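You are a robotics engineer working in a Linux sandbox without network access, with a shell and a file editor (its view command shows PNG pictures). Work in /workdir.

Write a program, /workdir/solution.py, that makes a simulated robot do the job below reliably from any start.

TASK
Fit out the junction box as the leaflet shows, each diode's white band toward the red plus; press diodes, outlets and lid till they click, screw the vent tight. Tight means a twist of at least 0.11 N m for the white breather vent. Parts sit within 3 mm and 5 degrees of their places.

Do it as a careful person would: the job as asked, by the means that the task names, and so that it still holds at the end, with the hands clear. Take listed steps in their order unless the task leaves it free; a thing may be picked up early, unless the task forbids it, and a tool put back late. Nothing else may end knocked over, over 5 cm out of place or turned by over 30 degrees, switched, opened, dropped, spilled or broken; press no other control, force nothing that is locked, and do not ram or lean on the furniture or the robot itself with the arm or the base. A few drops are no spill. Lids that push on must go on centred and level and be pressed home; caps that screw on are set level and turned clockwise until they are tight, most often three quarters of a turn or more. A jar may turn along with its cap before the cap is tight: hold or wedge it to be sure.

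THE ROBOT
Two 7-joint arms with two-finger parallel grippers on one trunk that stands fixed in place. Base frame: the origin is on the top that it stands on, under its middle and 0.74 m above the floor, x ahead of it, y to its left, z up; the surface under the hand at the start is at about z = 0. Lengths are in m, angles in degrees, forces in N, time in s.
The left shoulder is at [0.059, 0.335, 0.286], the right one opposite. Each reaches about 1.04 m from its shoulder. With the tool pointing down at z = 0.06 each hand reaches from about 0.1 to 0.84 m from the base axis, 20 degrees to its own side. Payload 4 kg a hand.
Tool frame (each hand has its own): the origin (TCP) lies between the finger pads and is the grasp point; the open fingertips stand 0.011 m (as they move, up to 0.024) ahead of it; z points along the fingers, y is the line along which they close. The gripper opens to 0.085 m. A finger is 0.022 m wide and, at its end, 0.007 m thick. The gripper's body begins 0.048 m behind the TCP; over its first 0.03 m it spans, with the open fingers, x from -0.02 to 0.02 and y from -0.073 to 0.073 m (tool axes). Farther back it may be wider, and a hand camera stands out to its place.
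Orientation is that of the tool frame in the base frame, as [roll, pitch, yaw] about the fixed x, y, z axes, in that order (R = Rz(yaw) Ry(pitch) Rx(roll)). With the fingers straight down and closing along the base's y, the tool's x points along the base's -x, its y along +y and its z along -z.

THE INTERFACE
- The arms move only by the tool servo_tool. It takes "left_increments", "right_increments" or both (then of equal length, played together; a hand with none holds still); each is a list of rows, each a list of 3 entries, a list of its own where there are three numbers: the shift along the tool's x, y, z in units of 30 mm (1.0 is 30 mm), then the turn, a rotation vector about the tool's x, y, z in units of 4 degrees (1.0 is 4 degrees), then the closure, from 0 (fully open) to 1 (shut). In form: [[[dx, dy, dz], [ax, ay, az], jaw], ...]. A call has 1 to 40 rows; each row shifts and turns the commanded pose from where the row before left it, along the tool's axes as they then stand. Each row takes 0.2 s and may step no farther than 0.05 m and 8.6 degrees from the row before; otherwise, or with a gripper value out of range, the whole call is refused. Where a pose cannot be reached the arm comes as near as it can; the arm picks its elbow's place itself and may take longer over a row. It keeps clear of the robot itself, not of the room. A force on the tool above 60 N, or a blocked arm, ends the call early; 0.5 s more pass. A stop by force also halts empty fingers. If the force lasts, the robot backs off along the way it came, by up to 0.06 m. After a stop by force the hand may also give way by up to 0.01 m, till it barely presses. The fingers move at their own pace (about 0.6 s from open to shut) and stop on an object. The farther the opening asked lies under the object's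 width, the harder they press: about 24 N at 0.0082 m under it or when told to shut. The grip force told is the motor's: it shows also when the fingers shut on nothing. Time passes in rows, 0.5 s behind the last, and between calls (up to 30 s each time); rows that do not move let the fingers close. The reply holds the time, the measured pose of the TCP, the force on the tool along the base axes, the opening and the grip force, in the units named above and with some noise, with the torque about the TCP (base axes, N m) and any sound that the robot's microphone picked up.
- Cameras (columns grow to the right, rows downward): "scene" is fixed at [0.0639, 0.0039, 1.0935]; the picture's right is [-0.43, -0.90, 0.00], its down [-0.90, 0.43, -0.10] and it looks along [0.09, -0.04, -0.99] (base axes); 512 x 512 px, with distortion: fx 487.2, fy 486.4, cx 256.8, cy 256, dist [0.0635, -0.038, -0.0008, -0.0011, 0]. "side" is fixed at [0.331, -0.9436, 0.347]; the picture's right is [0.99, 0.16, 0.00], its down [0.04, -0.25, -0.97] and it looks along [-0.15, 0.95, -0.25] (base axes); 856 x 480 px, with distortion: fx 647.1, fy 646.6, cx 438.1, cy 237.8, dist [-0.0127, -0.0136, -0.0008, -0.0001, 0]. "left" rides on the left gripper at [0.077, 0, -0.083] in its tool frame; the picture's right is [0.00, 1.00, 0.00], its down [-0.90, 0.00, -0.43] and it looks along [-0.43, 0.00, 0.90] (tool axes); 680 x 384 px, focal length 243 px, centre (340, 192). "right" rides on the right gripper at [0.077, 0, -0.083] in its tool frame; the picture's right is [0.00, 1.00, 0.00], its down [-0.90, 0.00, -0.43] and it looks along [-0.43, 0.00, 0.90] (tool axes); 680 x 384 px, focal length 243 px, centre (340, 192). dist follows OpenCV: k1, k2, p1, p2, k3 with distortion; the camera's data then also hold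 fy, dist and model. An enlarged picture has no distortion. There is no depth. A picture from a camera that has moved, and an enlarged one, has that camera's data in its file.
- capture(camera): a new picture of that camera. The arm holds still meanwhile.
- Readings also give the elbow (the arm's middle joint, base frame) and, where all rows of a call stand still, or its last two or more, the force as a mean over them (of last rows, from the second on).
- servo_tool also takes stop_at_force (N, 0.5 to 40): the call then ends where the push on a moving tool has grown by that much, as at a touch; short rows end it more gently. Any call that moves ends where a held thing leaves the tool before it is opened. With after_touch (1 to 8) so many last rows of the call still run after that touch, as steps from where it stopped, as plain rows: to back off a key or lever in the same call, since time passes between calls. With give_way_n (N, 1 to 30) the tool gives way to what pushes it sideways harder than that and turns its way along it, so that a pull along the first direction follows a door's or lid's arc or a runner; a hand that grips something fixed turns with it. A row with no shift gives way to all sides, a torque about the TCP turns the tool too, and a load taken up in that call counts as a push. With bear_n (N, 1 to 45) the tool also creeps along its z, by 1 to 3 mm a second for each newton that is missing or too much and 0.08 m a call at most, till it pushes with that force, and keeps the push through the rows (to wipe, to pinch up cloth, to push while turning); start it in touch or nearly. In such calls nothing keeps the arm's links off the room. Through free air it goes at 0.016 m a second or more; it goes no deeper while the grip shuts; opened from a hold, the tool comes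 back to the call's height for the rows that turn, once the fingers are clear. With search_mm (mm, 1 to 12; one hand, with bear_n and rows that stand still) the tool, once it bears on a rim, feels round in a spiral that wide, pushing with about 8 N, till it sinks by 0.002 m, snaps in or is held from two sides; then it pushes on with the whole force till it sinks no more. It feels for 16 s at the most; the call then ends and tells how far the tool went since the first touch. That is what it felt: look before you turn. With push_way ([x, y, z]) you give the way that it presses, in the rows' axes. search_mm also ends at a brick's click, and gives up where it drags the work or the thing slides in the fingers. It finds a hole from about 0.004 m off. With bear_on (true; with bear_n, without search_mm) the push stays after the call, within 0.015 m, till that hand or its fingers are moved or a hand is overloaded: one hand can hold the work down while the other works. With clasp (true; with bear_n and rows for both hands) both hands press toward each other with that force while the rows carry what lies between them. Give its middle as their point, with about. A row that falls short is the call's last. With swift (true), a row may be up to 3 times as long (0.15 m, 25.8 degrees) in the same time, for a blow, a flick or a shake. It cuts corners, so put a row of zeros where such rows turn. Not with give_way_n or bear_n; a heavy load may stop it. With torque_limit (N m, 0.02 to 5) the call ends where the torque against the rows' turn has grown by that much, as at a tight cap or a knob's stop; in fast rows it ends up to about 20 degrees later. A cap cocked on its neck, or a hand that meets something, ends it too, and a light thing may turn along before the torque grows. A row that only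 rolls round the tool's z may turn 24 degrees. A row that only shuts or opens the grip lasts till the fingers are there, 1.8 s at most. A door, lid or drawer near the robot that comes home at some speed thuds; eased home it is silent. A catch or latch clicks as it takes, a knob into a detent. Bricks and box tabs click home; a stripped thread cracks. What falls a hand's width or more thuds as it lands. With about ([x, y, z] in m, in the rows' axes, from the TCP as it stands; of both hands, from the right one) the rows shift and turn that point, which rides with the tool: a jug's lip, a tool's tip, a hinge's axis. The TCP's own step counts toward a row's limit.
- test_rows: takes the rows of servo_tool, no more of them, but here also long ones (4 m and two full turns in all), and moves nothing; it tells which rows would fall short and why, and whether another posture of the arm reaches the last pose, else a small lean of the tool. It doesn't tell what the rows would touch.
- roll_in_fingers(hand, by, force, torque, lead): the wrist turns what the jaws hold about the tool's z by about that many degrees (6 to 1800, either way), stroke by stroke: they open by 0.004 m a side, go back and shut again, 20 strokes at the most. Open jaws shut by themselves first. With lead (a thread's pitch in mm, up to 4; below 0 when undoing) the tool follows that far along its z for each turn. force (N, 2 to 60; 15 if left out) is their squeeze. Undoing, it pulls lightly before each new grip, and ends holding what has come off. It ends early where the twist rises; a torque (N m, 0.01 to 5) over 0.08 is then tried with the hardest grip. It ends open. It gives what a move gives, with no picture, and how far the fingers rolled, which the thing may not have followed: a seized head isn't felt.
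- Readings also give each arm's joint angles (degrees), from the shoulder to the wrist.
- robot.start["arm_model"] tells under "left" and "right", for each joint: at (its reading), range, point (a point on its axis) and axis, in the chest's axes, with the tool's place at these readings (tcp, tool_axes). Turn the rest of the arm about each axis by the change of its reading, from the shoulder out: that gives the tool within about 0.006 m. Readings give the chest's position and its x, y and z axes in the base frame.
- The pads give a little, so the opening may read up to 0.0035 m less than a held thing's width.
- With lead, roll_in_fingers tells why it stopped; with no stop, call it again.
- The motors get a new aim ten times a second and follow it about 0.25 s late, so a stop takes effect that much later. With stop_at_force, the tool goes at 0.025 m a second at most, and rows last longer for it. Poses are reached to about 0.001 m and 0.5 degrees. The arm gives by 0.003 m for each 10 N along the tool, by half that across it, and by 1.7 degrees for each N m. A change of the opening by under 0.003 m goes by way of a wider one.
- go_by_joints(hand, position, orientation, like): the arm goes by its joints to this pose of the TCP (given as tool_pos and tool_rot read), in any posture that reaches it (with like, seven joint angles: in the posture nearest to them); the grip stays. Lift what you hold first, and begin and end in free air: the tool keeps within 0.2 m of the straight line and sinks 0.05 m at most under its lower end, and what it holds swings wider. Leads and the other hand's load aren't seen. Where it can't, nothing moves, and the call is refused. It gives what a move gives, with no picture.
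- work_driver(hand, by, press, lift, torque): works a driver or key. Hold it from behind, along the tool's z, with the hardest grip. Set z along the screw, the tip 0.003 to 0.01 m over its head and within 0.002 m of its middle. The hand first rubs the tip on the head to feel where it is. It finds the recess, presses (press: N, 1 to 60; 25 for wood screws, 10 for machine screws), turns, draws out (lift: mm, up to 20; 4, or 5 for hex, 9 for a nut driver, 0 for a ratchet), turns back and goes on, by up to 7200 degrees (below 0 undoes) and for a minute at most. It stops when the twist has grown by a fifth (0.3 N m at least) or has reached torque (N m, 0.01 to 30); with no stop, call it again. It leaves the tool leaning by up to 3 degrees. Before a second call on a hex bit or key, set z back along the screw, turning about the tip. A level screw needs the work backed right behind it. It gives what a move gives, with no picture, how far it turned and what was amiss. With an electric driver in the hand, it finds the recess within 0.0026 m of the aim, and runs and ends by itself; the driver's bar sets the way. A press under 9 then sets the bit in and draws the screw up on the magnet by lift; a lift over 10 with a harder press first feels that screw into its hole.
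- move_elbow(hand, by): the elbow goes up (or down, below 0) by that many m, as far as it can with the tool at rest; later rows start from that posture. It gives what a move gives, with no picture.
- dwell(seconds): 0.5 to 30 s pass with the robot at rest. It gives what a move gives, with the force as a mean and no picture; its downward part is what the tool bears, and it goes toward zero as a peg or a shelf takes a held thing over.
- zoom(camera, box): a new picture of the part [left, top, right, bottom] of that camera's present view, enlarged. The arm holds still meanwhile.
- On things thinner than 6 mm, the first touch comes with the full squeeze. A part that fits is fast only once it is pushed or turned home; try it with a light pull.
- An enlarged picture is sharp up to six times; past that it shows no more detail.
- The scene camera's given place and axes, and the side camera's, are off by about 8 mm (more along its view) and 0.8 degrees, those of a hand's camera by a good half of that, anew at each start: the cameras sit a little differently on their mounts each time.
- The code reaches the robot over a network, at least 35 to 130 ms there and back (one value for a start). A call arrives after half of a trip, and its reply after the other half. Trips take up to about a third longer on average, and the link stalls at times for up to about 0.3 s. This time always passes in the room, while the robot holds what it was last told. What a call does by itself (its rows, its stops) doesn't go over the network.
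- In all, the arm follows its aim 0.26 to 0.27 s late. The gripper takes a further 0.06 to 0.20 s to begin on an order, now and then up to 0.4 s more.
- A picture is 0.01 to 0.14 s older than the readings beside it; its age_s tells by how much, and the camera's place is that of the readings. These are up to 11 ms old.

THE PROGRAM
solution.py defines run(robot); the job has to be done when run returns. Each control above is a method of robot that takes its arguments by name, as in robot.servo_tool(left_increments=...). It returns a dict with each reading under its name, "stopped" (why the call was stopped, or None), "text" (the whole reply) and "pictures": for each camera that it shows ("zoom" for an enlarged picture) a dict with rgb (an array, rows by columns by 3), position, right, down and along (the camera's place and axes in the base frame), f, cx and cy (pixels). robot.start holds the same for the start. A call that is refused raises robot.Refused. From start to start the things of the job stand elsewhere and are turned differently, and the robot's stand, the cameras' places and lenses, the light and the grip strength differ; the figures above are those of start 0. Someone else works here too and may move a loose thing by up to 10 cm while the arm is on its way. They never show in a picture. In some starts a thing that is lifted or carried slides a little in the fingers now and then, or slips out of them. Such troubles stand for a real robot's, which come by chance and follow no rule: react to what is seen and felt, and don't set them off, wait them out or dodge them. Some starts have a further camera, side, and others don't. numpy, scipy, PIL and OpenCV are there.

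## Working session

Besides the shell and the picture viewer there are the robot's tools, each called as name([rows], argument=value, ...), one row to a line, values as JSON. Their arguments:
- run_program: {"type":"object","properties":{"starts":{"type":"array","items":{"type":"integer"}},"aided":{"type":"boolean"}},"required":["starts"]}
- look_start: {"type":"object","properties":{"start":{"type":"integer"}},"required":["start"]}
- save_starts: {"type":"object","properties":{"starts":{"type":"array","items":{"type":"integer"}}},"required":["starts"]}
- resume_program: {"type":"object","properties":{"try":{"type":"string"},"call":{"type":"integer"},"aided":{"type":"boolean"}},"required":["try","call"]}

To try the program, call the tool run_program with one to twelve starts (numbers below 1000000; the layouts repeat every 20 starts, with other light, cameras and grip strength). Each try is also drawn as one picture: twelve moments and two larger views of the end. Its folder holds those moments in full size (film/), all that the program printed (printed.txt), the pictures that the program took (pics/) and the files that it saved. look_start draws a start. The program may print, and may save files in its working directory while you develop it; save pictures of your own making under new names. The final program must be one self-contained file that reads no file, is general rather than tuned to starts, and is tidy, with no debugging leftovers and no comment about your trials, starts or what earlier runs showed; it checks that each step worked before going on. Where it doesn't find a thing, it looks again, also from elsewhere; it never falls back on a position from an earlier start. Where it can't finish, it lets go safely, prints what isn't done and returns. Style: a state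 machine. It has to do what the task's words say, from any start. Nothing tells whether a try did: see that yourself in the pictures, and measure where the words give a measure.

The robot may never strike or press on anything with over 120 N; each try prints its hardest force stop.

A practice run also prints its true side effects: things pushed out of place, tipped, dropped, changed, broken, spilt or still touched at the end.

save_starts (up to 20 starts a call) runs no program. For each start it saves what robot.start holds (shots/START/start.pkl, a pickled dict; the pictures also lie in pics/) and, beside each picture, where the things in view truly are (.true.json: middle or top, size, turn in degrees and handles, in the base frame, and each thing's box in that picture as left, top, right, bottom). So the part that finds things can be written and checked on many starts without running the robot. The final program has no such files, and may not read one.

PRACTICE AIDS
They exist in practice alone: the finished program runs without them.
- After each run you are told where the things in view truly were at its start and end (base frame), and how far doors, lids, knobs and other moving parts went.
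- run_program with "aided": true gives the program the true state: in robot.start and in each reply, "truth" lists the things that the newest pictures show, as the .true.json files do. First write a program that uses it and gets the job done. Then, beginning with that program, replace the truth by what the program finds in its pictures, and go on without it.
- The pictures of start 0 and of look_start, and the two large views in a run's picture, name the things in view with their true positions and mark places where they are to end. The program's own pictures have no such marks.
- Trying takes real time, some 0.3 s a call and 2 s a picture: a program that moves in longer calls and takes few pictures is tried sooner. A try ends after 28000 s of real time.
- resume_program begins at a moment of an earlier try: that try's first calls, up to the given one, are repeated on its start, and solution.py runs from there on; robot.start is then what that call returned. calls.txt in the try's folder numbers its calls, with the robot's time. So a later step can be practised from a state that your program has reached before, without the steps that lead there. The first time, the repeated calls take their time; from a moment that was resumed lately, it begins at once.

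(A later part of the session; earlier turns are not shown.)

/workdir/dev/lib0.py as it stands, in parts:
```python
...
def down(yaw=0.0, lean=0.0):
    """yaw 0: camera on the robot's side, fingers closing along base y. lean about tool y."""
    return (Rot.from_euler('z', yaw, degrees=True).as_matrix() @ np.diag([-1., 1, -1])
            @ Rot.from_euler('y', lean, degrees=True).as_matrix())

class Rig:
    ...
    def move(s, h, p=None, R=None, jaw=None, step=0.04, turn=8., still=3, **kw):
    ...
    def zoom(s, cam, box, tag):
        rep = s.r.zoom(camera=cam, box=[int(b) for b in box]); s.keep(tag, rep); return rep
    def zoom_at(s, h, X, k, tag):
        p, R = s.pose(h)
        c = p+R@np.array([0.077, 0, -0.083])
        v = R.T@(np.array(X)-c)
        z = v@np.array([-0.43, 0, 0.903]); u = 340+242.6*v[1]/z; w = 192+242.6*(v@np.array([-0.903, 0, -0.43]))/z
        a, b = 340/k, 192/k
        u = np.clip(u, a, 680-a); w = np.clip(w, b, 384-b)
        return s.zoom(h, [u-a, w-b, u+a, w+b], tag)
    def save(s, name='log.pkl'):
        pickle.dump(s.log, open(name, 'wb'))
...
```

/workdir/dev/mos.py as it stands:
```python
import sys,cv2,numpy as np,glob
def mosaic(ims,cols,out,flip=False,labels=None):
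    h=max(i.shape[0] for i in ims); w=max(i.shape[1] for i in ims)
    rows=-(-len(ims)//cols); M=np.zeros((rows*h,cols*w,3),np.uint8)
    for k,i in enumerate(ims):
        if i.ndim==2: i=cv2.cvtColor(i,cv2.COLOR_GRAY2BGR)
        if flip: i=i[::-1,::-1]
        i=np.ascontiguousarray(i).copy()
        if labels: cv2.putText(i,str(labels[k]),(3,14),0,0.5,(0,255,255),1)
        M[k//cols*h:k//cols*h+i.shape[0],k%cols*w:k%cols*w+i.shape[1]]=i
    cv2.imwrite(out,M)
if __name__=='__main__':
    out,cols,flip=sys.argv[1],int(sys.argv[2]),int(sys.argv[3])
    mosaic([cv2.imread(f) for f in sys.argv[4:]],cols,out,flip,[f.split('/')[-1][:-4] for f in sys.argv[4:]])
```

```bash
cd /workdir; cut -c1-700 runs/006_start0/printed.txt | grep -v "^\(left\|right\)_\|^chest" | head -42 | cut -c1-600 | grep -v "^move"; P=runs/006_start0/pics; ls $P | grep png | tr '\n' ' '; python3 - <<'E'
import pickle,cv2,sys
sys.path.insert(0,'dev')
from mos import mosaic
L=pickle.load(open('runs/006_start0/log.pkl','rb'))
im=lambda d: cv2.imdecode(d['rgb'],1)
mosaic([im(d) for d in L if d['tag'] in('grip','mast') and d['cam']=='side']+[im(d) for d in L if d['tag'] in('grip',) and d['cam']=='right'][2:3],2,'view/a.png')
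for d in L:
    if d['tag']=='gripz': print(d['read']['right_gripper_width'])
E
```

```text
go left [0.3  0.55 0.3 ] err [ 0.  -0.1  0.3] [-43.   4.   0. 104.   0.  72. -77.] [-38.2, 3.6, 4.6, 104.1, -0.2, 72.5, -77.0] None t 12.5 rt 6.6
time: 12.5
{'stopped': None, 'text': 'right hand would fall short: row 1, 2 (row 1: joint 6, 7 at its end (1 is at the shoulder); short by 0.001 m and 16.0 degrees; another posture of the arm reaches the last pose)', 'right hand would fall short': 'row 1, 2 (row 1: joint 6, 7 at its end (1 is at the shoulder); short by 0.001 m and 16.0 degrees; another posture of the arm reaches the last pose)', 'truth': [{'name': 'brass terminal block', 'centre': [0.181, -0.068, 0.005], 'size': [0.018, 0.04, 0.01], 'yaw': 87.0, 'tilt': 0, 'foot_top_z': [0.0, 0.01]}, {'name': 'brass terminal block', 'centre': [0.493, 0.0
{'stopped': None, 'text': 'every row is in reach', 'every row is in reach': '', 'truth': [{'name': 'brass terminal block', 'centre': [0.181, -0.068, 0.005], 'size': [0.018, 0.04, 0.01], 'yaw': 87.0, 'tilt': 0, 'foot_top_z': [0.0, 0.01]}, {'name': 'brass terminal block', 'centre': [0.493, 0.075, 0.005], 'size': [0.018, 0.04, 0.01], 'yaw': 7.0, 'tilt': 0, 'foot_top_z': [0.0, 0.01]}, {'name': 'brass terminal block', 'centre': [0.157, 0.243, 0.005], 'size': [0.018, 0.04, 0.01], 'yaw': 107.0, 'tilt': 0, 'foot_top_z': [0.0, 0.01]}, {'name': 'brass terminal block', 'centre': [0.498, -0.159, 0.005], '
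{'stopped': None, 'text': "right hand would fall short: row 2 (row 2: the arm would meet the robot's body; short by 0.118 m and 0.0 degrees; no clear posture reaches the last pose from here; it does with the tool turned by [0.0, 15.0, 0.0] degrees about the base axes)", 'right hand would fall short': "row 2 (row 2: the arm would meet the robot's body; short by 0.118 m and 0.0 degrees; no clear posture reaches the last pose from here; it does with the tool turned by [0.0, 15.0, 0.0] degrees about the base axes)", 'truth': [{'name': 'brass terminal block', 'centre': [0.181, -0.068, 0.005], 'size
go right [ 0.412 -0.08   0.122] err [-0.5  0.2  0.1] [ 27.  44.   0.  82. -12.  77. 158.] [26.5, 44.1, -1.1, 82.4, -11.0, 76.7, 157.1] None t 18.1 rt 1.6
go right [ 0.353 -0.08   0.144] err [ 0.5 -0.2  0.4] [ 40.  23.   0. 112.  -0.  46. 140.] [41.3, 22.6, 1.7, 111.9, -1.2, 45.7, 140.9] None t 22.1 rt 1.2
go right [ 0.378 -0.055  0.144] err [-0.5  0.2 -0.2] [ 40.  26.   0. 106.  -0.  48.  50.] [41.8, 26.2, 1.6, 105.8, -1.2, 48.0, 50.7] None t 29.1 rt 2.6
go right [ 0.378 -0.104  0.125] err [ 0.5 -0.5  0.3] [ 20.  23.   0. 123. -37.  33. 101.] [20.2, 22.6, 0.2, 122.9, -37.2, 32.9, 101.1] None t 34.2 rt 1.8
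go right [ 0.403 -0.08   0.144] err [-0.  -0.5 -0. ] [ 36.  27.   0. 105.   0.  48. -36.] [35.9, 26.6, -0.2, 104.9, 0.3, 48.3, -35.9] None t 43.5 rt 3.9
go right [ 0.45  -0.08   0.148] err [ 0.3  0.2 -0.2] [ 28.  39.   0.  83.  -7.  71. -25.] [27.7, 38.7, -0.3, 83.3, -7.1, 70.9, -24.9] None t 47.2 rt 1.1
go right [ 0.378 -0.105  0.144] err [-0.1 -0.5 -0.2] [  35.   23.    0.  111.    0.   46. -126.] [37.5, 22.9, 2.9, 111.5, -1.0, 45.6, -124.1] None t 54.6 rt 3.2
go right [ 0.378 -0.089  0.254] err [-0.2  0.2  0.4] [  45.   23.    0.   90.   11.   79. -139.] [46.4, 22.7, 1.5, 89.8, 10.4, 78.6, -137.9] None t 58.7 rt 1.4
go right [ 0.36 -0.45  0.1 ] err [ 0.5 -0.3 -0.3] [ -22.   22.    0.  126.   -0.   32. -158.] [-20.6, 21.8, 1.9, 126.3, -1.3, 31.7, -156.5] None t 64.1 rt 2.7
go right [ 0.36 -0.45  0.1 ] err [ 0.2 -0.1 -0.2] [-22.  22.   0. 126.  -0.  32. 112.] [-22.8, 21.9, -0.8, 126.3, 0.5, 31.6, 111.3] None t 80.8 rt 8.8
go right [ 0.36 -0.45  0.1 ] err [ 0.3 -0.1 -0.2] [-22.  22.   0. 126.  -0.  32. 112.] [-22.9, 22.1, -1.0, 125.8, 0.5, 32.4, 111.8] None t 84.0 rt 0.5
go right [ 0.36 -0.45  0.1 ] err [-0.2  0.1  0. ] [-22.  22.   0. 126.  -0.  32. 112.] [-22.9, 21.9, -1.0, 126.2, 0.5, 31.9, 111.5] None t 87.2 rt 0.6
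go left [ 0.412 -0.08   0.122] err [ 0.2 -0.5 -0.5] [ 40.  55.   0.  58. -16.  87. 144.] [38.8, 55.7, -3.1, 57.3, -13.8, 86.9, 142.0] None t 103.6 rt 6.7
go left [ 0.353 -0.08   0.144] err [-0.2 -0.1  0.1] [ 54.  35.   0.  88.  -0.  56. 126.] [54.8, 35.5, 1.0, 88.2, -1.0, 56.7, 126.4] None t 107.7 rt 1.4
go left [ 0.378 -0.055  0.144] err [ 0.2  0.3 -0.3] [  50.   35.    0.   89.    0.   56. -141.] [51.4, 34.9, 1.6, 89.5, -0.9, 55.8, -139.5] None t 123.5 rt 7.2
go left [ 0.378 -0.104  0.125] err [ 0.3 -0.1  0.1] [  59.   54.    0.   59.   10.   85. -152.] [60.5, 53.5, 2.5, 59.2, 8.5, 85.0, -151.0] None t 127.4 rt 1.4
go left [ 0.403 -0.08   0.144] err [0.3 0.  0.2] [ 50.  39.   0.  82.   0.  59. -50.] [50.0, 38.8, -0.1, 81.7, 0.4, 59.4, -50.5] None t 134.9 rt 3.3
go left [ 0.45  -0.08   0.148] err [-0.1 -0.2  0.2] [ 41.  51.   0.  59. -10.  82. -39.] [40.8, 50.8, -0.7, 58.6, -9.2, 81.9, -38.9] None t 138.5 rt 1.2
000_left.png 000_right.png 000_scene.png 000_side.png 010_zoom.png 011_zoom.png 015_zoom.png 016_zoom.png 020_zoom.png 021_zoom.png 025_zoom.png 026_zoom.png 030_zoom.png 031_zoom.png 035_zoom.png 036_zoom.png 040_zoom.png 041_zoom.png 045_zoom.png 046_zoom.png 050_side.png 051_zoom.png 052_right.png 056_side.png 057_zoom.png 058_right.png 062_side.png 063_zoom.png 064_right.png 067_side.png 068_zoom.png 069_right.png 075_zoom.png 076_zoom.png 080_zoom.png 081_zoom.png 085_zoom.png 086_zoom.png 089_zoom.png 090_zoom.png 094_zoom.png 095_zoom.png 098_zoom.png 099_zoom.png 103_zoom.png 104_zoom.png 107_zoom.png 108_zoom.png 109_side.png 0.0853
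0.0853
0.0426
0.0002
```

View /workdir/view/a.png

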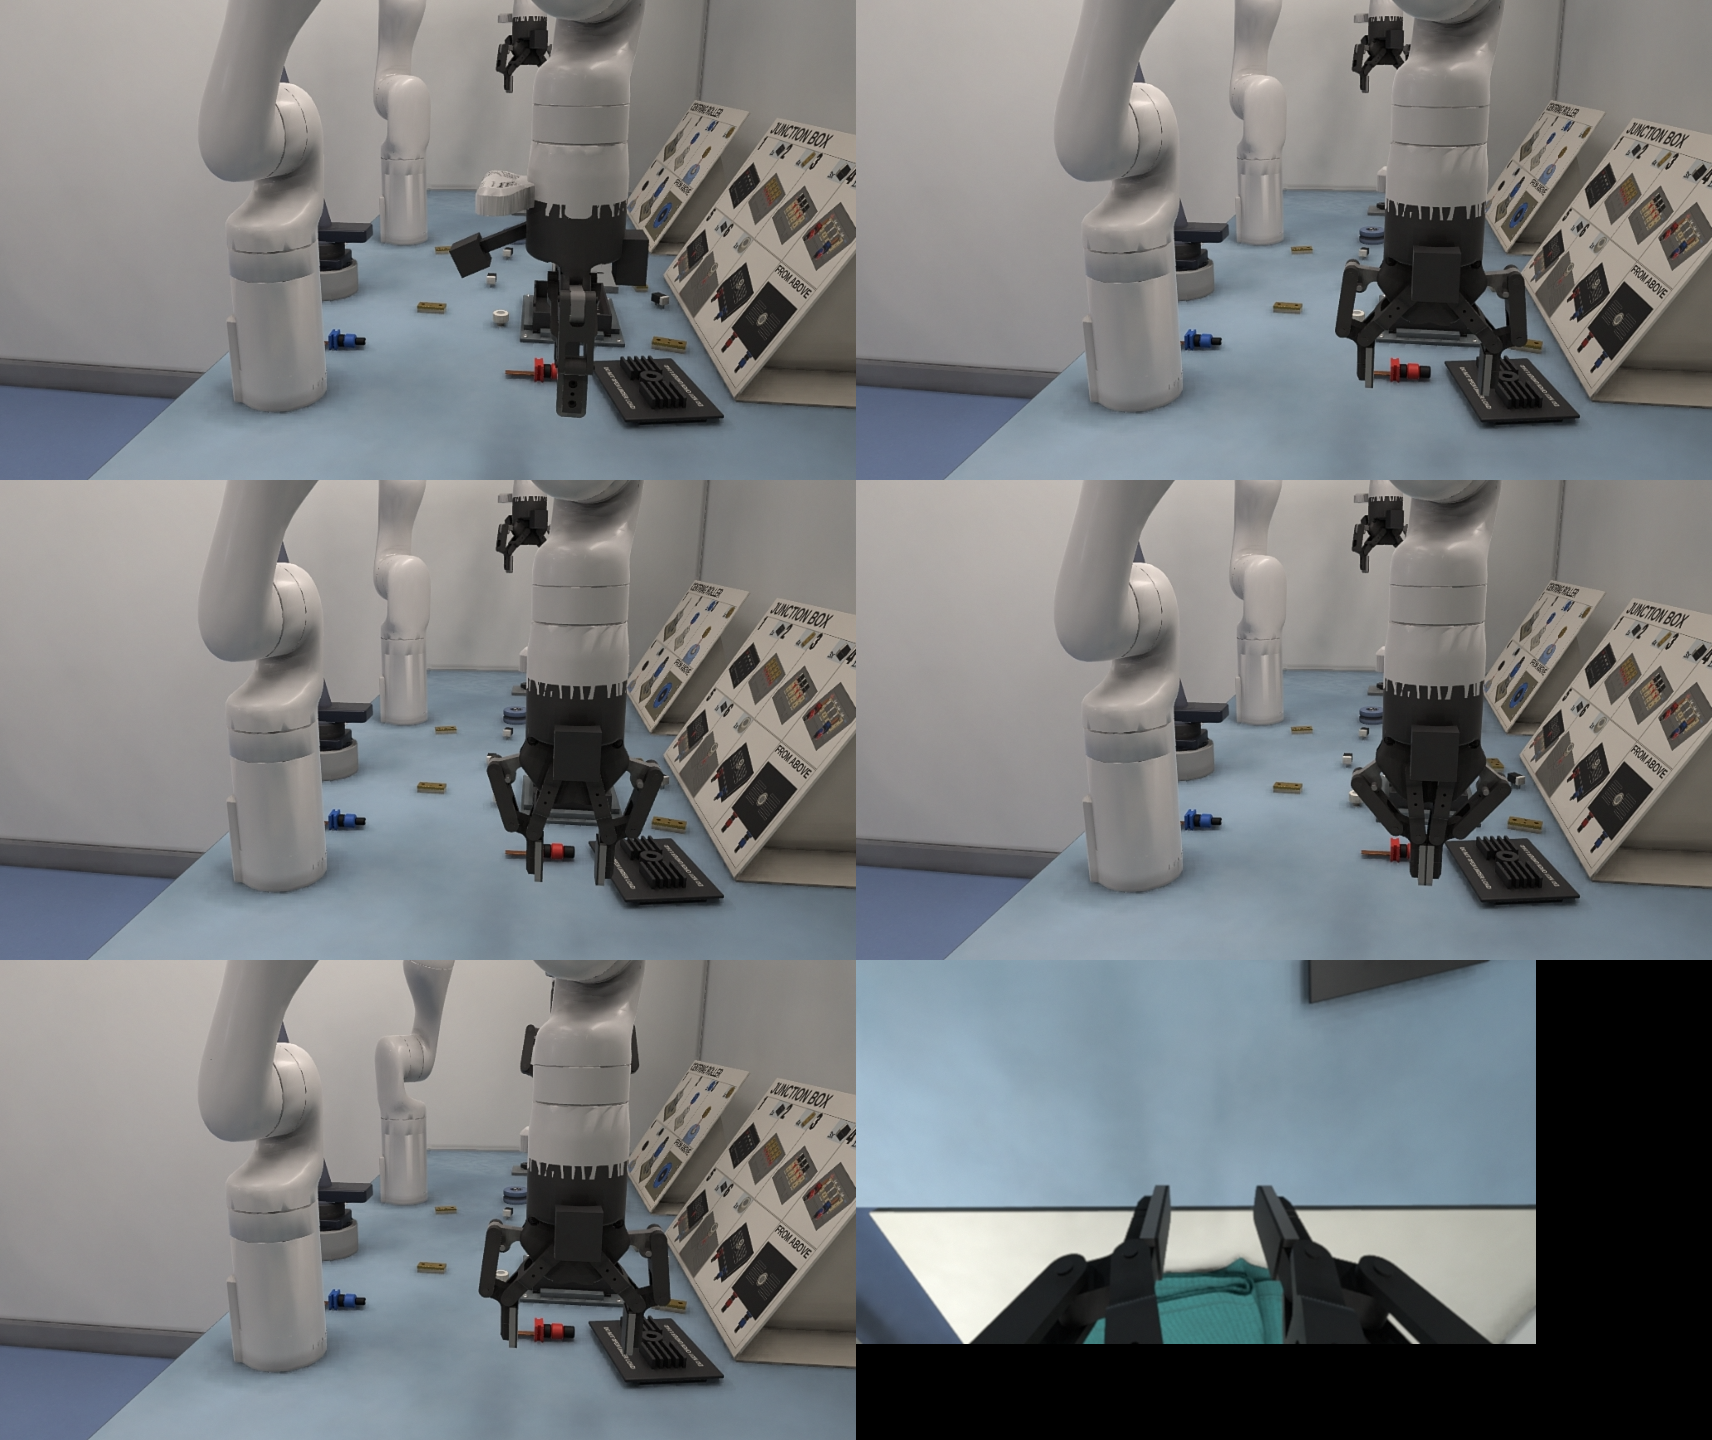

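```bash
cd /workdir; cat > dev/u.py <<'E'
import pickle,cv2,sys,numpy as np
from mos import mosaic
np.set_printoptions(precision=3,suppress=True,linewidth=160)
def load(p):
    L=pickle.load(open(p,'rb'))
    for d in L: d['rgb']=cv2.imdecode(d['rgb'],1)[:,:,::-1].copy()
    return L
def proj(d,X):
    v=(X-d['position'])@np.array([d['right'],d['down'],d['along']]).T
    return v[...,:2]/v[...,2:]*d['f']+[d['cx'],d['cy']]
def rect(img,pr,O,U,V,ur,vr,s,grid=5):
    u=np.arange(ur[0],ur[1],1/s); v=np.arange(vr[0],vr[1],1/s)
    X=np.array(O)+(u[None,:,None]*np.array(U)+v[:,None,None]*np.array(V))/1000
    m=pr(X).astype(np.float32)
    o=cv2.remap(img[:,:,::-1],m[...,0],m[...,1],cv2.INTER_CUBIC).copy()
    o=(255*(o/255.)**0.7).astype(np.uint8)
    g=o.copy()
    for a in range(-200,200,grid):
        x=int(round((a-ur[0])*s)); y=int(round((a-vr[0])*s))
        cv2.line(g,(x,0),(x,9999),(0,255,0)); cv2.line(g,(0,y),(9999,y),(0,255,0))
    o=cv2.addWeighted(o,.8,g,.2,0)
    for a in range(-200,200,grid):
        x=int(round((a-ur[0])*s)); y=int(round((a-vr[0])*s))
        cv2.putText(o,str(a),(x+1,10),0,.35,(0,255,255)); cv2.putText(o,str(a),(0,y-1),0,.35,(0,255,255))
    return o
E
cd dev; python3 - <<'E'
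from u import *
L=load('../runs/006_start0/log.pkl')
a=rect(L[1]['rgb'],lambda X:proj(L[1],X),[.378,-.08,.009],[0,-1,0],[-1,0,0],(-70,70),(-50,-10),9)
b=rect(L[0]['rgb'],lambda X:proj(L[0],X),[.378,-.08,.009],[0,-1,0],[-1,0,0],(-70,70),(-55,55),9)
cv2.imwrite('../view/a.png',np.vstack([a,b]))
E
```

```text
(no output)
```

View /workdir/view/a.png

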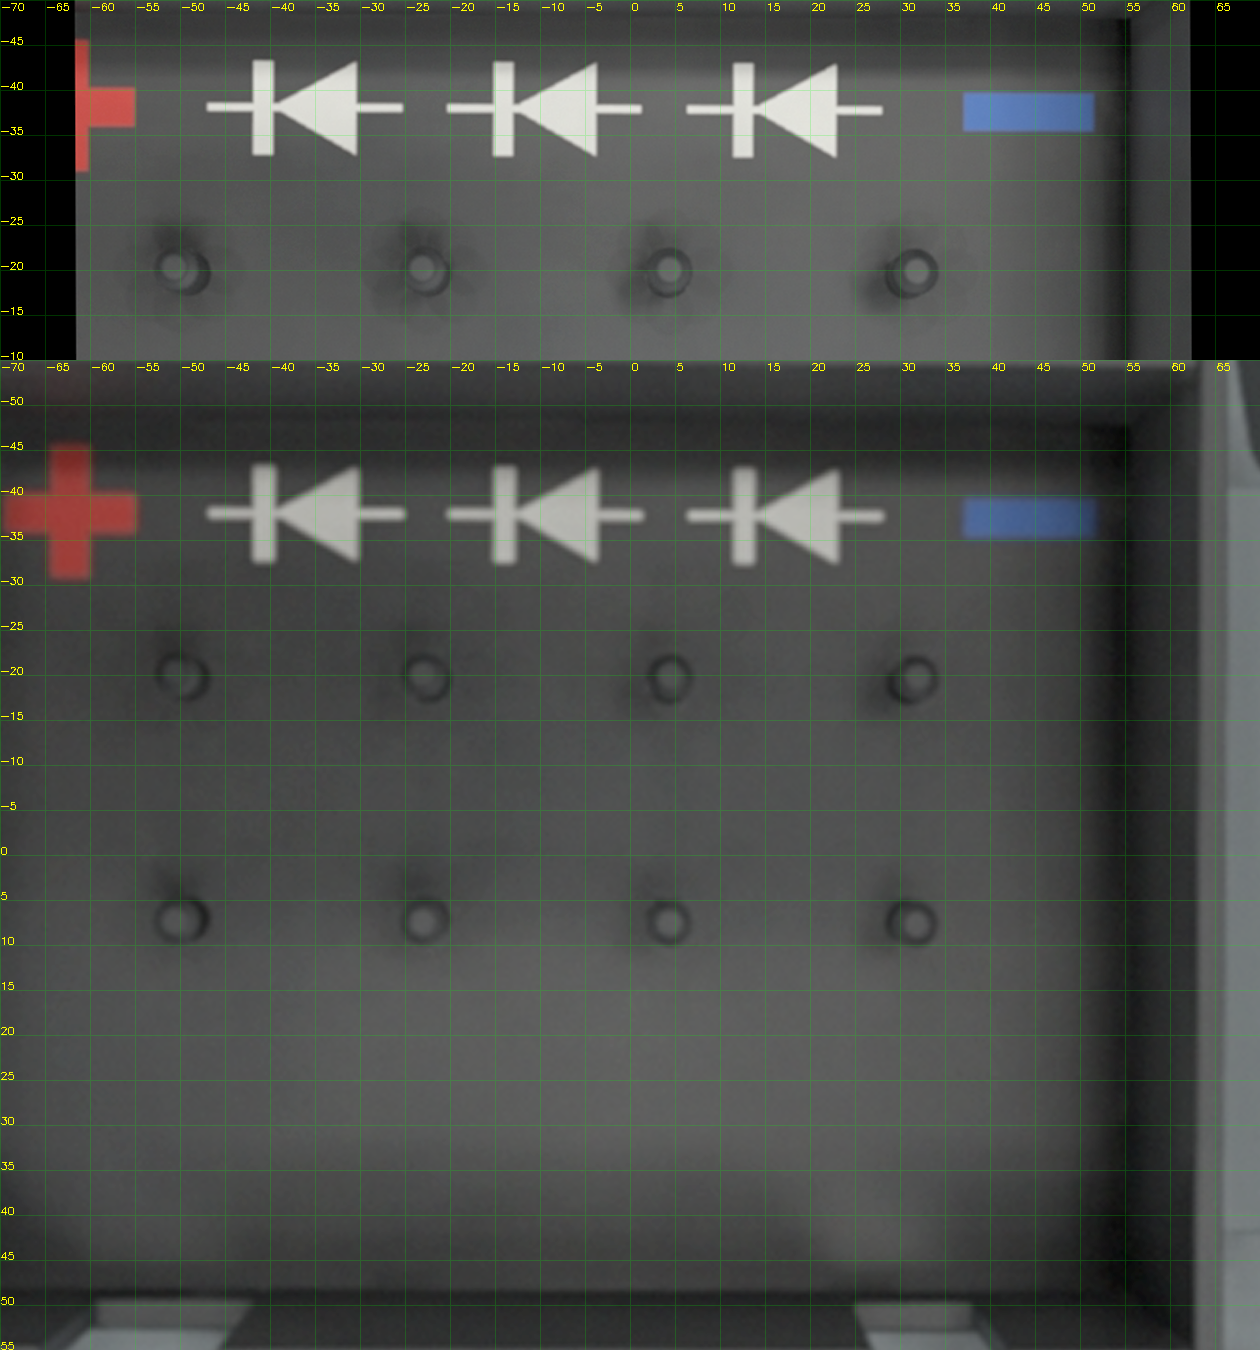

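```bash
cd /workdir/dev; cat > ba0.py <<'E'
from u import *
from scipy.optimize import least_squares
from scipy.spatial.transform import Rotation as Rot
from scipy import ndimage as ni
L=load('../runs/006_start0/log.pkl')
obs=[]
V=[d for d in L if d['tag'] in('H','Hz')]
for k,d in enumerate(V):
    h=0 if k<16 else 1
    s=8; u=np.arange(15,55,1/s); v=np.arange(-80,80,1/s)
    X=np.array([.378,-.08,.009])+(u[None,:,None]*np.array([1,0,0])+v[:,None,None]*np.array([0,1,0]))/1000
    m=proj(d,X).astype(np.float32)
    o=cv2.remap(d['rgb'].astype(np.float32),m[...,0],m[...,1],cv2.INTER_LINEAR)
    ok=ni.binary_erosion(o.sum(2)>0,iterations=4)
    r,g,b=o.transpose(2,0,1)
    for ch,th,ys,ar in ((r-g,40,[52],(85,135)),(o.min(2),125,[26,0,-26],(65,105)),(b-r,40,[-52],(45,75))):
        lab,n=ni.label(ni.binary_closing(ch>th,iterations=3))
        for i in range(1,n+1):
            M=lab==i; A=M.sum()/s/s
            if not ar[0]<A<ar[1] or not ok[M].all(): continue
            c=X[M].mean(0)
            for y in ys:
                if abs((c[1]+.08)*1000-y)<13 and abs(c[0]-.415)<.013: obs.append((k,h,int(round((52-y)/26)),proj(d,c)))
print(len(obs))
def res(p,fs=True):
    out=[]
    for k,h,j,uv in obs:
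        d=V[k]; A=np.array([d['right'],d['down'],d['along']]).T
        c=d['position']+A@p[h*6:h*6+3]/1000; A=A@Rot.from_rotvec(p[h*6+3:h*6+6],degrees=True).as_matrix()
        v=(p[12+3*j:15+3*j]/1000+[.378,-.08,0]-c)@A
        out.append((v[:2]/v[2]*d['f']*(1+fs*p[27+h]/100)+[d['cx']-p[29],d['cy']-p[30]]-uv)*v[2]/d['f']*1000)
    return np.r_[np.concatenate(out),p[27:29]*1e-3]
for fs in (0,1):
    p0=np.r_[np.zeros(12),np.ravel([[37,y,9] for y in (52,26,0,-26,-52)]),0,0,0,0]
    r=least_squares(res,p0,loss='soft_l1',f_scale=.1,args=(fs,))
    print(r.x[:12].reshape(2,6),r.x[12:27].reshape(5,3),r.x[27:],np.median(abs(r.fun)),r.fun.std(),sep='\n')
e=r.fun[:-2].reshape(-1,2); ks=np.array([o[0] for o in obs])
print(np.array([np.median(e[ks==k],0) for k in range(32) if (ks==k).any()]).T)
E
python3 ba0.py
```

```text
110
[[-7.747 -0.024  5.898  0.277 -0.224  0.439]
 [-0.71   1.066  0.461 -0.577  0.238  0.665]]
[[ 36.555  51.543   9.919]
 [ 36.284  26.005   9.597]
 [ 35.971   0.224   9.469]
 [ 35.623 -25.692   9.391]
 [ 35.284 -51.325   9.65 ]]
[-0.    -0.     0.517  0.89 ]
0.09186935383749115
0.1609913420290282
[[-7.601 -0.034  5.318  0.273 -0.234  0.426]
 [-0.788  1.075  1.467 -0.564  0.261  0.652]]
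[[ 36.145  51.001   9.819]
 [ 35.865  25.731   9.536]
 [ 35.559   0.235   9.433]
 [ 35.222 -25.39    9.341]
 [ 34.9   -50.746   9.564]]
[1.406 0.707 0.484 0.901]
0.09028382928426545
0.16000231555387132
[[ 0.11  -0.032 -0.045  0.177 -0.105 -0.165  0.035 -0.074 -0.119 -0.053  0.104  0.167 -0.042  0.037 -0.103 -0.094 -0.094 -0.055  0.311  0.247 -0.026 -0.079
   0.068  0.002  0.146  0.195 -0.006 -0.007]
 [ 0.013 -0.017 -0.028  0.012 -0.053  0.034  0.09   0.165 -0.204 -0.096  0.137  0.286  0.007 -0.046 -0.112 -0.083  0.15   0.202 -0.042  0.065  0.129  0.23
  -0.166 -0.324 -0.03   0.088 -0.035 -0.071]]
```

```bash
cd /workdir; cat > dev/e1.py <<'E'
def run(robot):
    g = Rig(robot); t0 = time.time()
    g.move('left', [0.35, 0.4, 0.3], down(0))
    h = 'right'
    H = np.array([0.378, -0.08, 0.01]); S = np.array([0.414, -0.08, 0.009])
    def at(X, yaw, off, z, lean=0):
        R = down(yaw); p = np.array(X)+R@np.array([off[0], off[1], 0]); p[2] = z
        g.move(h, p, down(yaw, lean), still=4)
    for yaw, off, z, lean in ((0, (-.06, 0), .12, 0), (-90, (-.06, .12), .1, 0), (-90, (-.06, -.12), .1, 0), (-90, (-.05, 0), .25, 0), (-90, (0, 0), .12, 25), (-180, (-.05, .0), .12, 0), (-180, (-.05, .12), .12, 0), (-180, (.05, 0), .15, -20), (-90, (.08, 0), .12, -25), (0, (.1, 0), .1, -25)):
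        at(S, yaw, off, z, lean)
        t = time.time(); g.zoom_at(h, S, 3.2*(z+.1)/.22, 'S'); print('pic', time.time()-t)
        g.zoom_at(h, H, 2.4*(z+.1)/.22, 'H')
    for y in (.039, -.039):
        g.zoom_at(h, H+[-.05, y, .015], 6, 'H')
    for name, X, k in (('vent', [0.284, -0.109, 0.01], 6), ('diode', [0.259, 0.055, 0.01], 6), ('block', [0.181, -0.068, 0.005], 6), ('red', [0.338, -0.26, 0.01], 4), ('lid', [0.456, -0.283, 0.011], 2.2)):
        for yaw, off, z, lean in ((0, (-.06, 0), .08, 10), (-90, (-.02, 0), .07, 0), (-170, (.05, 0), .08, -20), (-45, (-.03, .0), .08, 0)):
            if name == 'lid' and yaw == -170: off = (0, 0); lean = 0; z = .1
            at(X, yaw, off, z, lean); g.zoom_at(h, X, k, name)
    g.move(h, [0.35, -0.4, 0.3], down(-90))
    for box in ([0, 60, 256, 316], [180, 60, 436, 316], [230, 270, 350, 420]):
        g.zoom('scene', box, 'scene')
    g.zoom('side', [280, 200, 460, 320], 'mast')
    g.save(); print(time.time()-t0)
E
cat dev/lib0.py dev/e1.py > solution.py
cat > dev/truth.py <<'E'
import json,numpy as np
def things(s):
    T={}
    for c in ['scene','right','left','side']:
        try: d=json.load(open(f'/workdir/shots/{s}/pics/000_{c}.true.json'))
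        except Exception: continue
        for t in d['things']: T[(t['name'],tuple(t.get('centre',t.get('top'))))]=t
    return list(T.values())
if __name__=='__main__':
    import cv2
    def outline(t):
        a,b=t['size'][0]/2,t['size'][1]/2
        if 'housing' in t['name']: a+=.018;b+=.018
        u=np.linspace(-1,1,60); P=np.concatenate([np.c_[u*a,u*0+k*b] for k in(1,-1)]+[np.c_[u*0+k*a,u*b] for k in (1,-1)])
        y=np.radians(t['yaw']); return P@np.array([[np.cos(y),np.sin(y)],[-np.sin(y),np.cos(y)]])+t['centre'][:2]
    for s in range(20):
        T=things(s); o=[]
        for i,a in enumerate(T):
            for b in T[:i]:
                d=np.linalg.norm(outline(a)[:,None]-outline(b),axis=2).min()
                if d<.024: o.append((round(d*1000),a['name'].split()[-1],b['name'].split()[-1]))
        print(s,sorted(o))
E
python3 dev/truth.py
```

```text
0 [(15, 'housing', 'vent'), (20, 'lid', 'outlet'), (24, 'board', 'block')]
1 [(20, 'housing', 'block')]
2 [(15, 'board', 'diode'), (18, 'board', 'block'), (23, 'diode', 'block')]
3 [(7, 'housing', 'diode'), (21, 'housing', 'block')]
4 [(22, 'leaflet', 'diode')]
5 [(3, 'housing', 'diode'), (18, 'board', 'diode'), (20, 'housing', 'block')]
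6 [(19, 'housing', 'block'), (20, 'housing', 'diode')]
7 [(20, 'housing', 'block')]
8 [(0, 'housing', 'diode')]
9 [(6, 'board', 'diode')]
10 [(16, 'board', 'block'), (16, 'housing', 'block'), (18, 'tray', 'diode'), (21, 'housing', 'vent'), (24, 'outlet', 'block')]
11 [(17, 'board', 'diode')]
12 [(18, 'housing', 'block'), (21, 'board', 'block')]
13 []
14 [(16, 'housing', 'lid'), (20, 'diode', 'block'), (20, 'tray', 'vent'), (23, 'housing', 'outlet')]
15 [(16, 'board', 'block'), (19, 'housing', 'diode'), (23, 'housing', 'diode')]
16 [(3, 'housing', 'block'), (5, 'housing', 'block'), (6, 'housing', 'diode'), (22, 'board', 'block')]
17 [(17, 'housing', 'lid'), (17, 'leaflet', 'block'), (22, 'housing', 'block')]
18 [(2, 'housing', 'diode'), (13, 'housing', 'outlet'), (17, 'wheel', 'diode'), (19, 'board', 'block')]
19 [(17, 'board', 'diode'), (22, 'housing', 'block')]
```

run_program(starts=[0], aided=true)

```text
start 0: the program ran to its end; ended at 114 s after 78 calls; force stops 0; side effects: none; picture: runs/007_start0/film.png
truly, at the start (base frame, m): brass terminal block middle [0.181, -0.068, 0.005], turned 87.0 degrees; brass terminal block middle [0.493, 0.075, 0.005], turned 7.0 degrees; brass terminal block middle [0.157, 0.243, 0.005], turned 107.0 degrees; brass terminal block middle [0.498, -0.159, 0.005], turned -107.0 degrees; bypass diode middle [0.259, 0.055, 0.01], turned 89.0 degrees; bypass diode middle [0.512, -0.01, 0.01], turned 124.0 degrees; bypass diode middle [0.278, 0.215, 0.01], turned 79.0 degrees; red cable outlet middle [0.338, -0.26, 0.01], turned 92.0 degrees; blue cable outlet middle [0.08, -0.208, 0.01], turned 92.0 degrees; finned lid middle [0.456, -0.283, 0.011], turned 102.0 degrees; white breather vent middle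 [0.284, -0.109, 0.01], turned -91.0 degrees; scrap tray middle [0.428, 0.33, 0.015], turned -90.0 degrees; diode board middle [0.408, 0.11, 0.006], turned -90.0 degrees; worn wheel middle [0.288, 0.34, 0.013], turned -90.0 degrees; roller leaflet middle [0.637, 0.48, 0.133], turned -90.0 degrees; junction box housing middle [0.378, -0.08, 0.021], turned -90.0 degrees
truly, at the end (base frame, m): brass terminal block middle [0.181, -0.068, 0.005], turned 87.0 degrees; brass terminal block middle [0.493, 0.075, 0.005], turned 7.0 degrees; brass terminal block middle [0.157, 0.243, 0.005], turned 107.0 degrees; brass terminal block middle [0.498, -0.159, 0.005], turned -107.0 degrees; bypass diode middle [0.259, 0.055, 0.01], turned 89.0 degrees; bypass diode middle [0.512, -0.01, 0.01], turned 124.0 degrees; bypass diode middle [0.278, 0.215, 0.01], turned 79.0 degrees; red cable outlet middle [0.338, -0.26, 0.01], turned 92.0 degrees; blue cable outlet middle [0.08, -0.208, 0.01], turned 92.0 degrees; finned lid middle [0.456, -0.283, 0.011], turned 102.0 degrees; white breather vent middle [0.284, -0.109, 0.01], turned -91.0 degrees; worn wheel middle [0.288, 0.34, 0.013], turned -90.0 degrees; scrap tray middle [0.428, 0.33, 0.015], turned -90.0 degrees; roller leaflet middle [0.637, 0.48, 0.133], turned -90.0 degrees; new wheel middle [0.428, 0.62, 0.021], turned -90.0 degrees; roller parts board middle [0.368, 0.62, 0.01], turned -90.0 degrees
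 F [-0.3, 0.5, -0.4] w 0.0853 0.0 None t 60.7 rt 1.9 [53.5, 46.4, 6.9, 84.3, -18.4, 67.0, -28.2]
move right [0.2802 0.0338 0.08  ] err [-0.1 -0.7 -0.9] [-0.14  0.   -0.2 ] F [0.3, 0.0, -0.3] w 0.0853 0.1 None t 65.4 rt 2.8 [44.9, 35.5, -20.0, 108.1, 18.2, 39.7, 59.2]
move right [ 0.241 -0.068  0.08 ] err [ 0.   0.  -0.3] [ 0.2  -0.   -0.13] F [-0.1, 0.7, 0.1] w 0.0853 0.1 None t 68.1 rt 1.5 [17.8, 35.2, -41.8, 121.7, 23.3, 38.8, 105.6]
move right [ 0.181 -0.088  0.07 ] err [0.5 0.1 0. ] [0.1 0.1 0.4] F [-0.2, 0.0, -0.8] w 0.0853 0.1 None t 72.0 rt 2.7 [58.1, 22.9, -6.0, 136.9, 6.3, 20.4, 20.8]
move right [ 0.2302 -0.0593  0.08  ] err [-0.6 -0.2  0.1] [-0.22  0.16 -0.03] F [0.2, 0.8, -0.9] w 0.0853 0.1 None t 75.8 rt 2.3 [52.9, 33.5, 9.2, 114.7, -20.9, 51.2, -18.6]
move right [ 0.2022 -0.0892  0.08  ] err [ 0.2 -0.3 -0.7] [ 0.14 -0.14 -0.  ] F [0.2, 0.6, -1.1] w 0.0853 0.1 None t 80.5 rt 2.7 [44.9, 22.9, -18.0, 134.7, 17.1, 24.2, 57.8]
move right [ 0.398 -0.26   0.08 ] err [-0.3  0.3  0.1] [-0.2   0.1  -0.17] F [0.5, 0.3, -0.4] w 0.0853 0.0 None t 83.5 rt 1.7 [-21.7, 41.8, -47.5, 112.7, 33.8, 52.2, 134.9]
move right [ 0.338 -0.28   0.07 ] err [ 0.8 -0.4  0.7] [ 0.3 -0.2  0.3] F [-0.1, -0.6, 0.5] w 0.0853 0.1 None t 87.5 rt 1.9 [-4.9, 24.7, -18.4, 134.6, 19.2, 22.7, 60.6]
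move right [ 0.3872 -0.2513  0.08  ] err [-0.3 -0.2 -0.1] [-0.02  0.1  -0.2 ] F [-0.6, -0.2, -0.5] w 0.0853 0.1 None t 91.2 rt 1.8 [14.5, 37.0, 3.0, 106.1, -3.0, 57.1, 0.1]
move right [ 0.3592 -0.2812  0.08  ] err [ 0.4  0.6 -0.2] [-0.21 -0.07 -0.  ] F [-0.6, 0.3, 0.5] w 0.0853 0.1 None t 95.9 rt 3.2 [-13.6, 26.9, -29.9, 130.0, 28.0, 29.2, 96.5]
move right [ 0.516 -0.283  0.08 ] err [-0.1 -0.2 -1.6] [ 0.1   0.1  -0.12] F [-0.5, -0.6, 0.3] w 0.0853 0.0 None t 98.6 rt 1.8 [-19.6, 50.8, -43.6, 89.7, 33.3, 64.3, 146.7]
move right [ 0.456 -0.303  0.07 ] err [-0.2 -0.2  1.4] [-0.2 -0.   0.3] F [-0.3, 0.0, 0.2] w 0.0853 0.2 None t 102.5 rt 2.1 [-9.3, 33.7, -18.3, 113.9, 17.9, 35.1, 69.3]
move right [ 0.456 -0.283  0.1  ] err [0.1 0.3 0.1] [0.3  0.05 0.  ] F [-0.5, -0.5, 0.1] w 0.0853 0.0 None t 106.3 rt 2.1 [9.3, 28.7, 4.0, 112.7, -3.7, 38.8, 7.1]
move right [ 0.4772 -0.3042  0.08  ] err [-0.1 -1.  -0.1] [-0.   0.  -0.3] F [0.7, -0.5, -0.6] w 0.0853 0.0 None t 111.0 rt 2.7 [-17.5, 36.9, -30.2, 109.2, 27.4, 41.1, 105.9]
move right [ 0.35 -0.4   0.3 ] err [0.8 1.2 0.1] [ 0.  -0.2  0.1] F [0.1, 0.0, 0.5] w 0.0853 0.0 None t 113.7 rt 1.6 [-41.0, 0.6, -27.5, 107.4, 0.3, 71.9, 103.6]
100.68464851379395
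```

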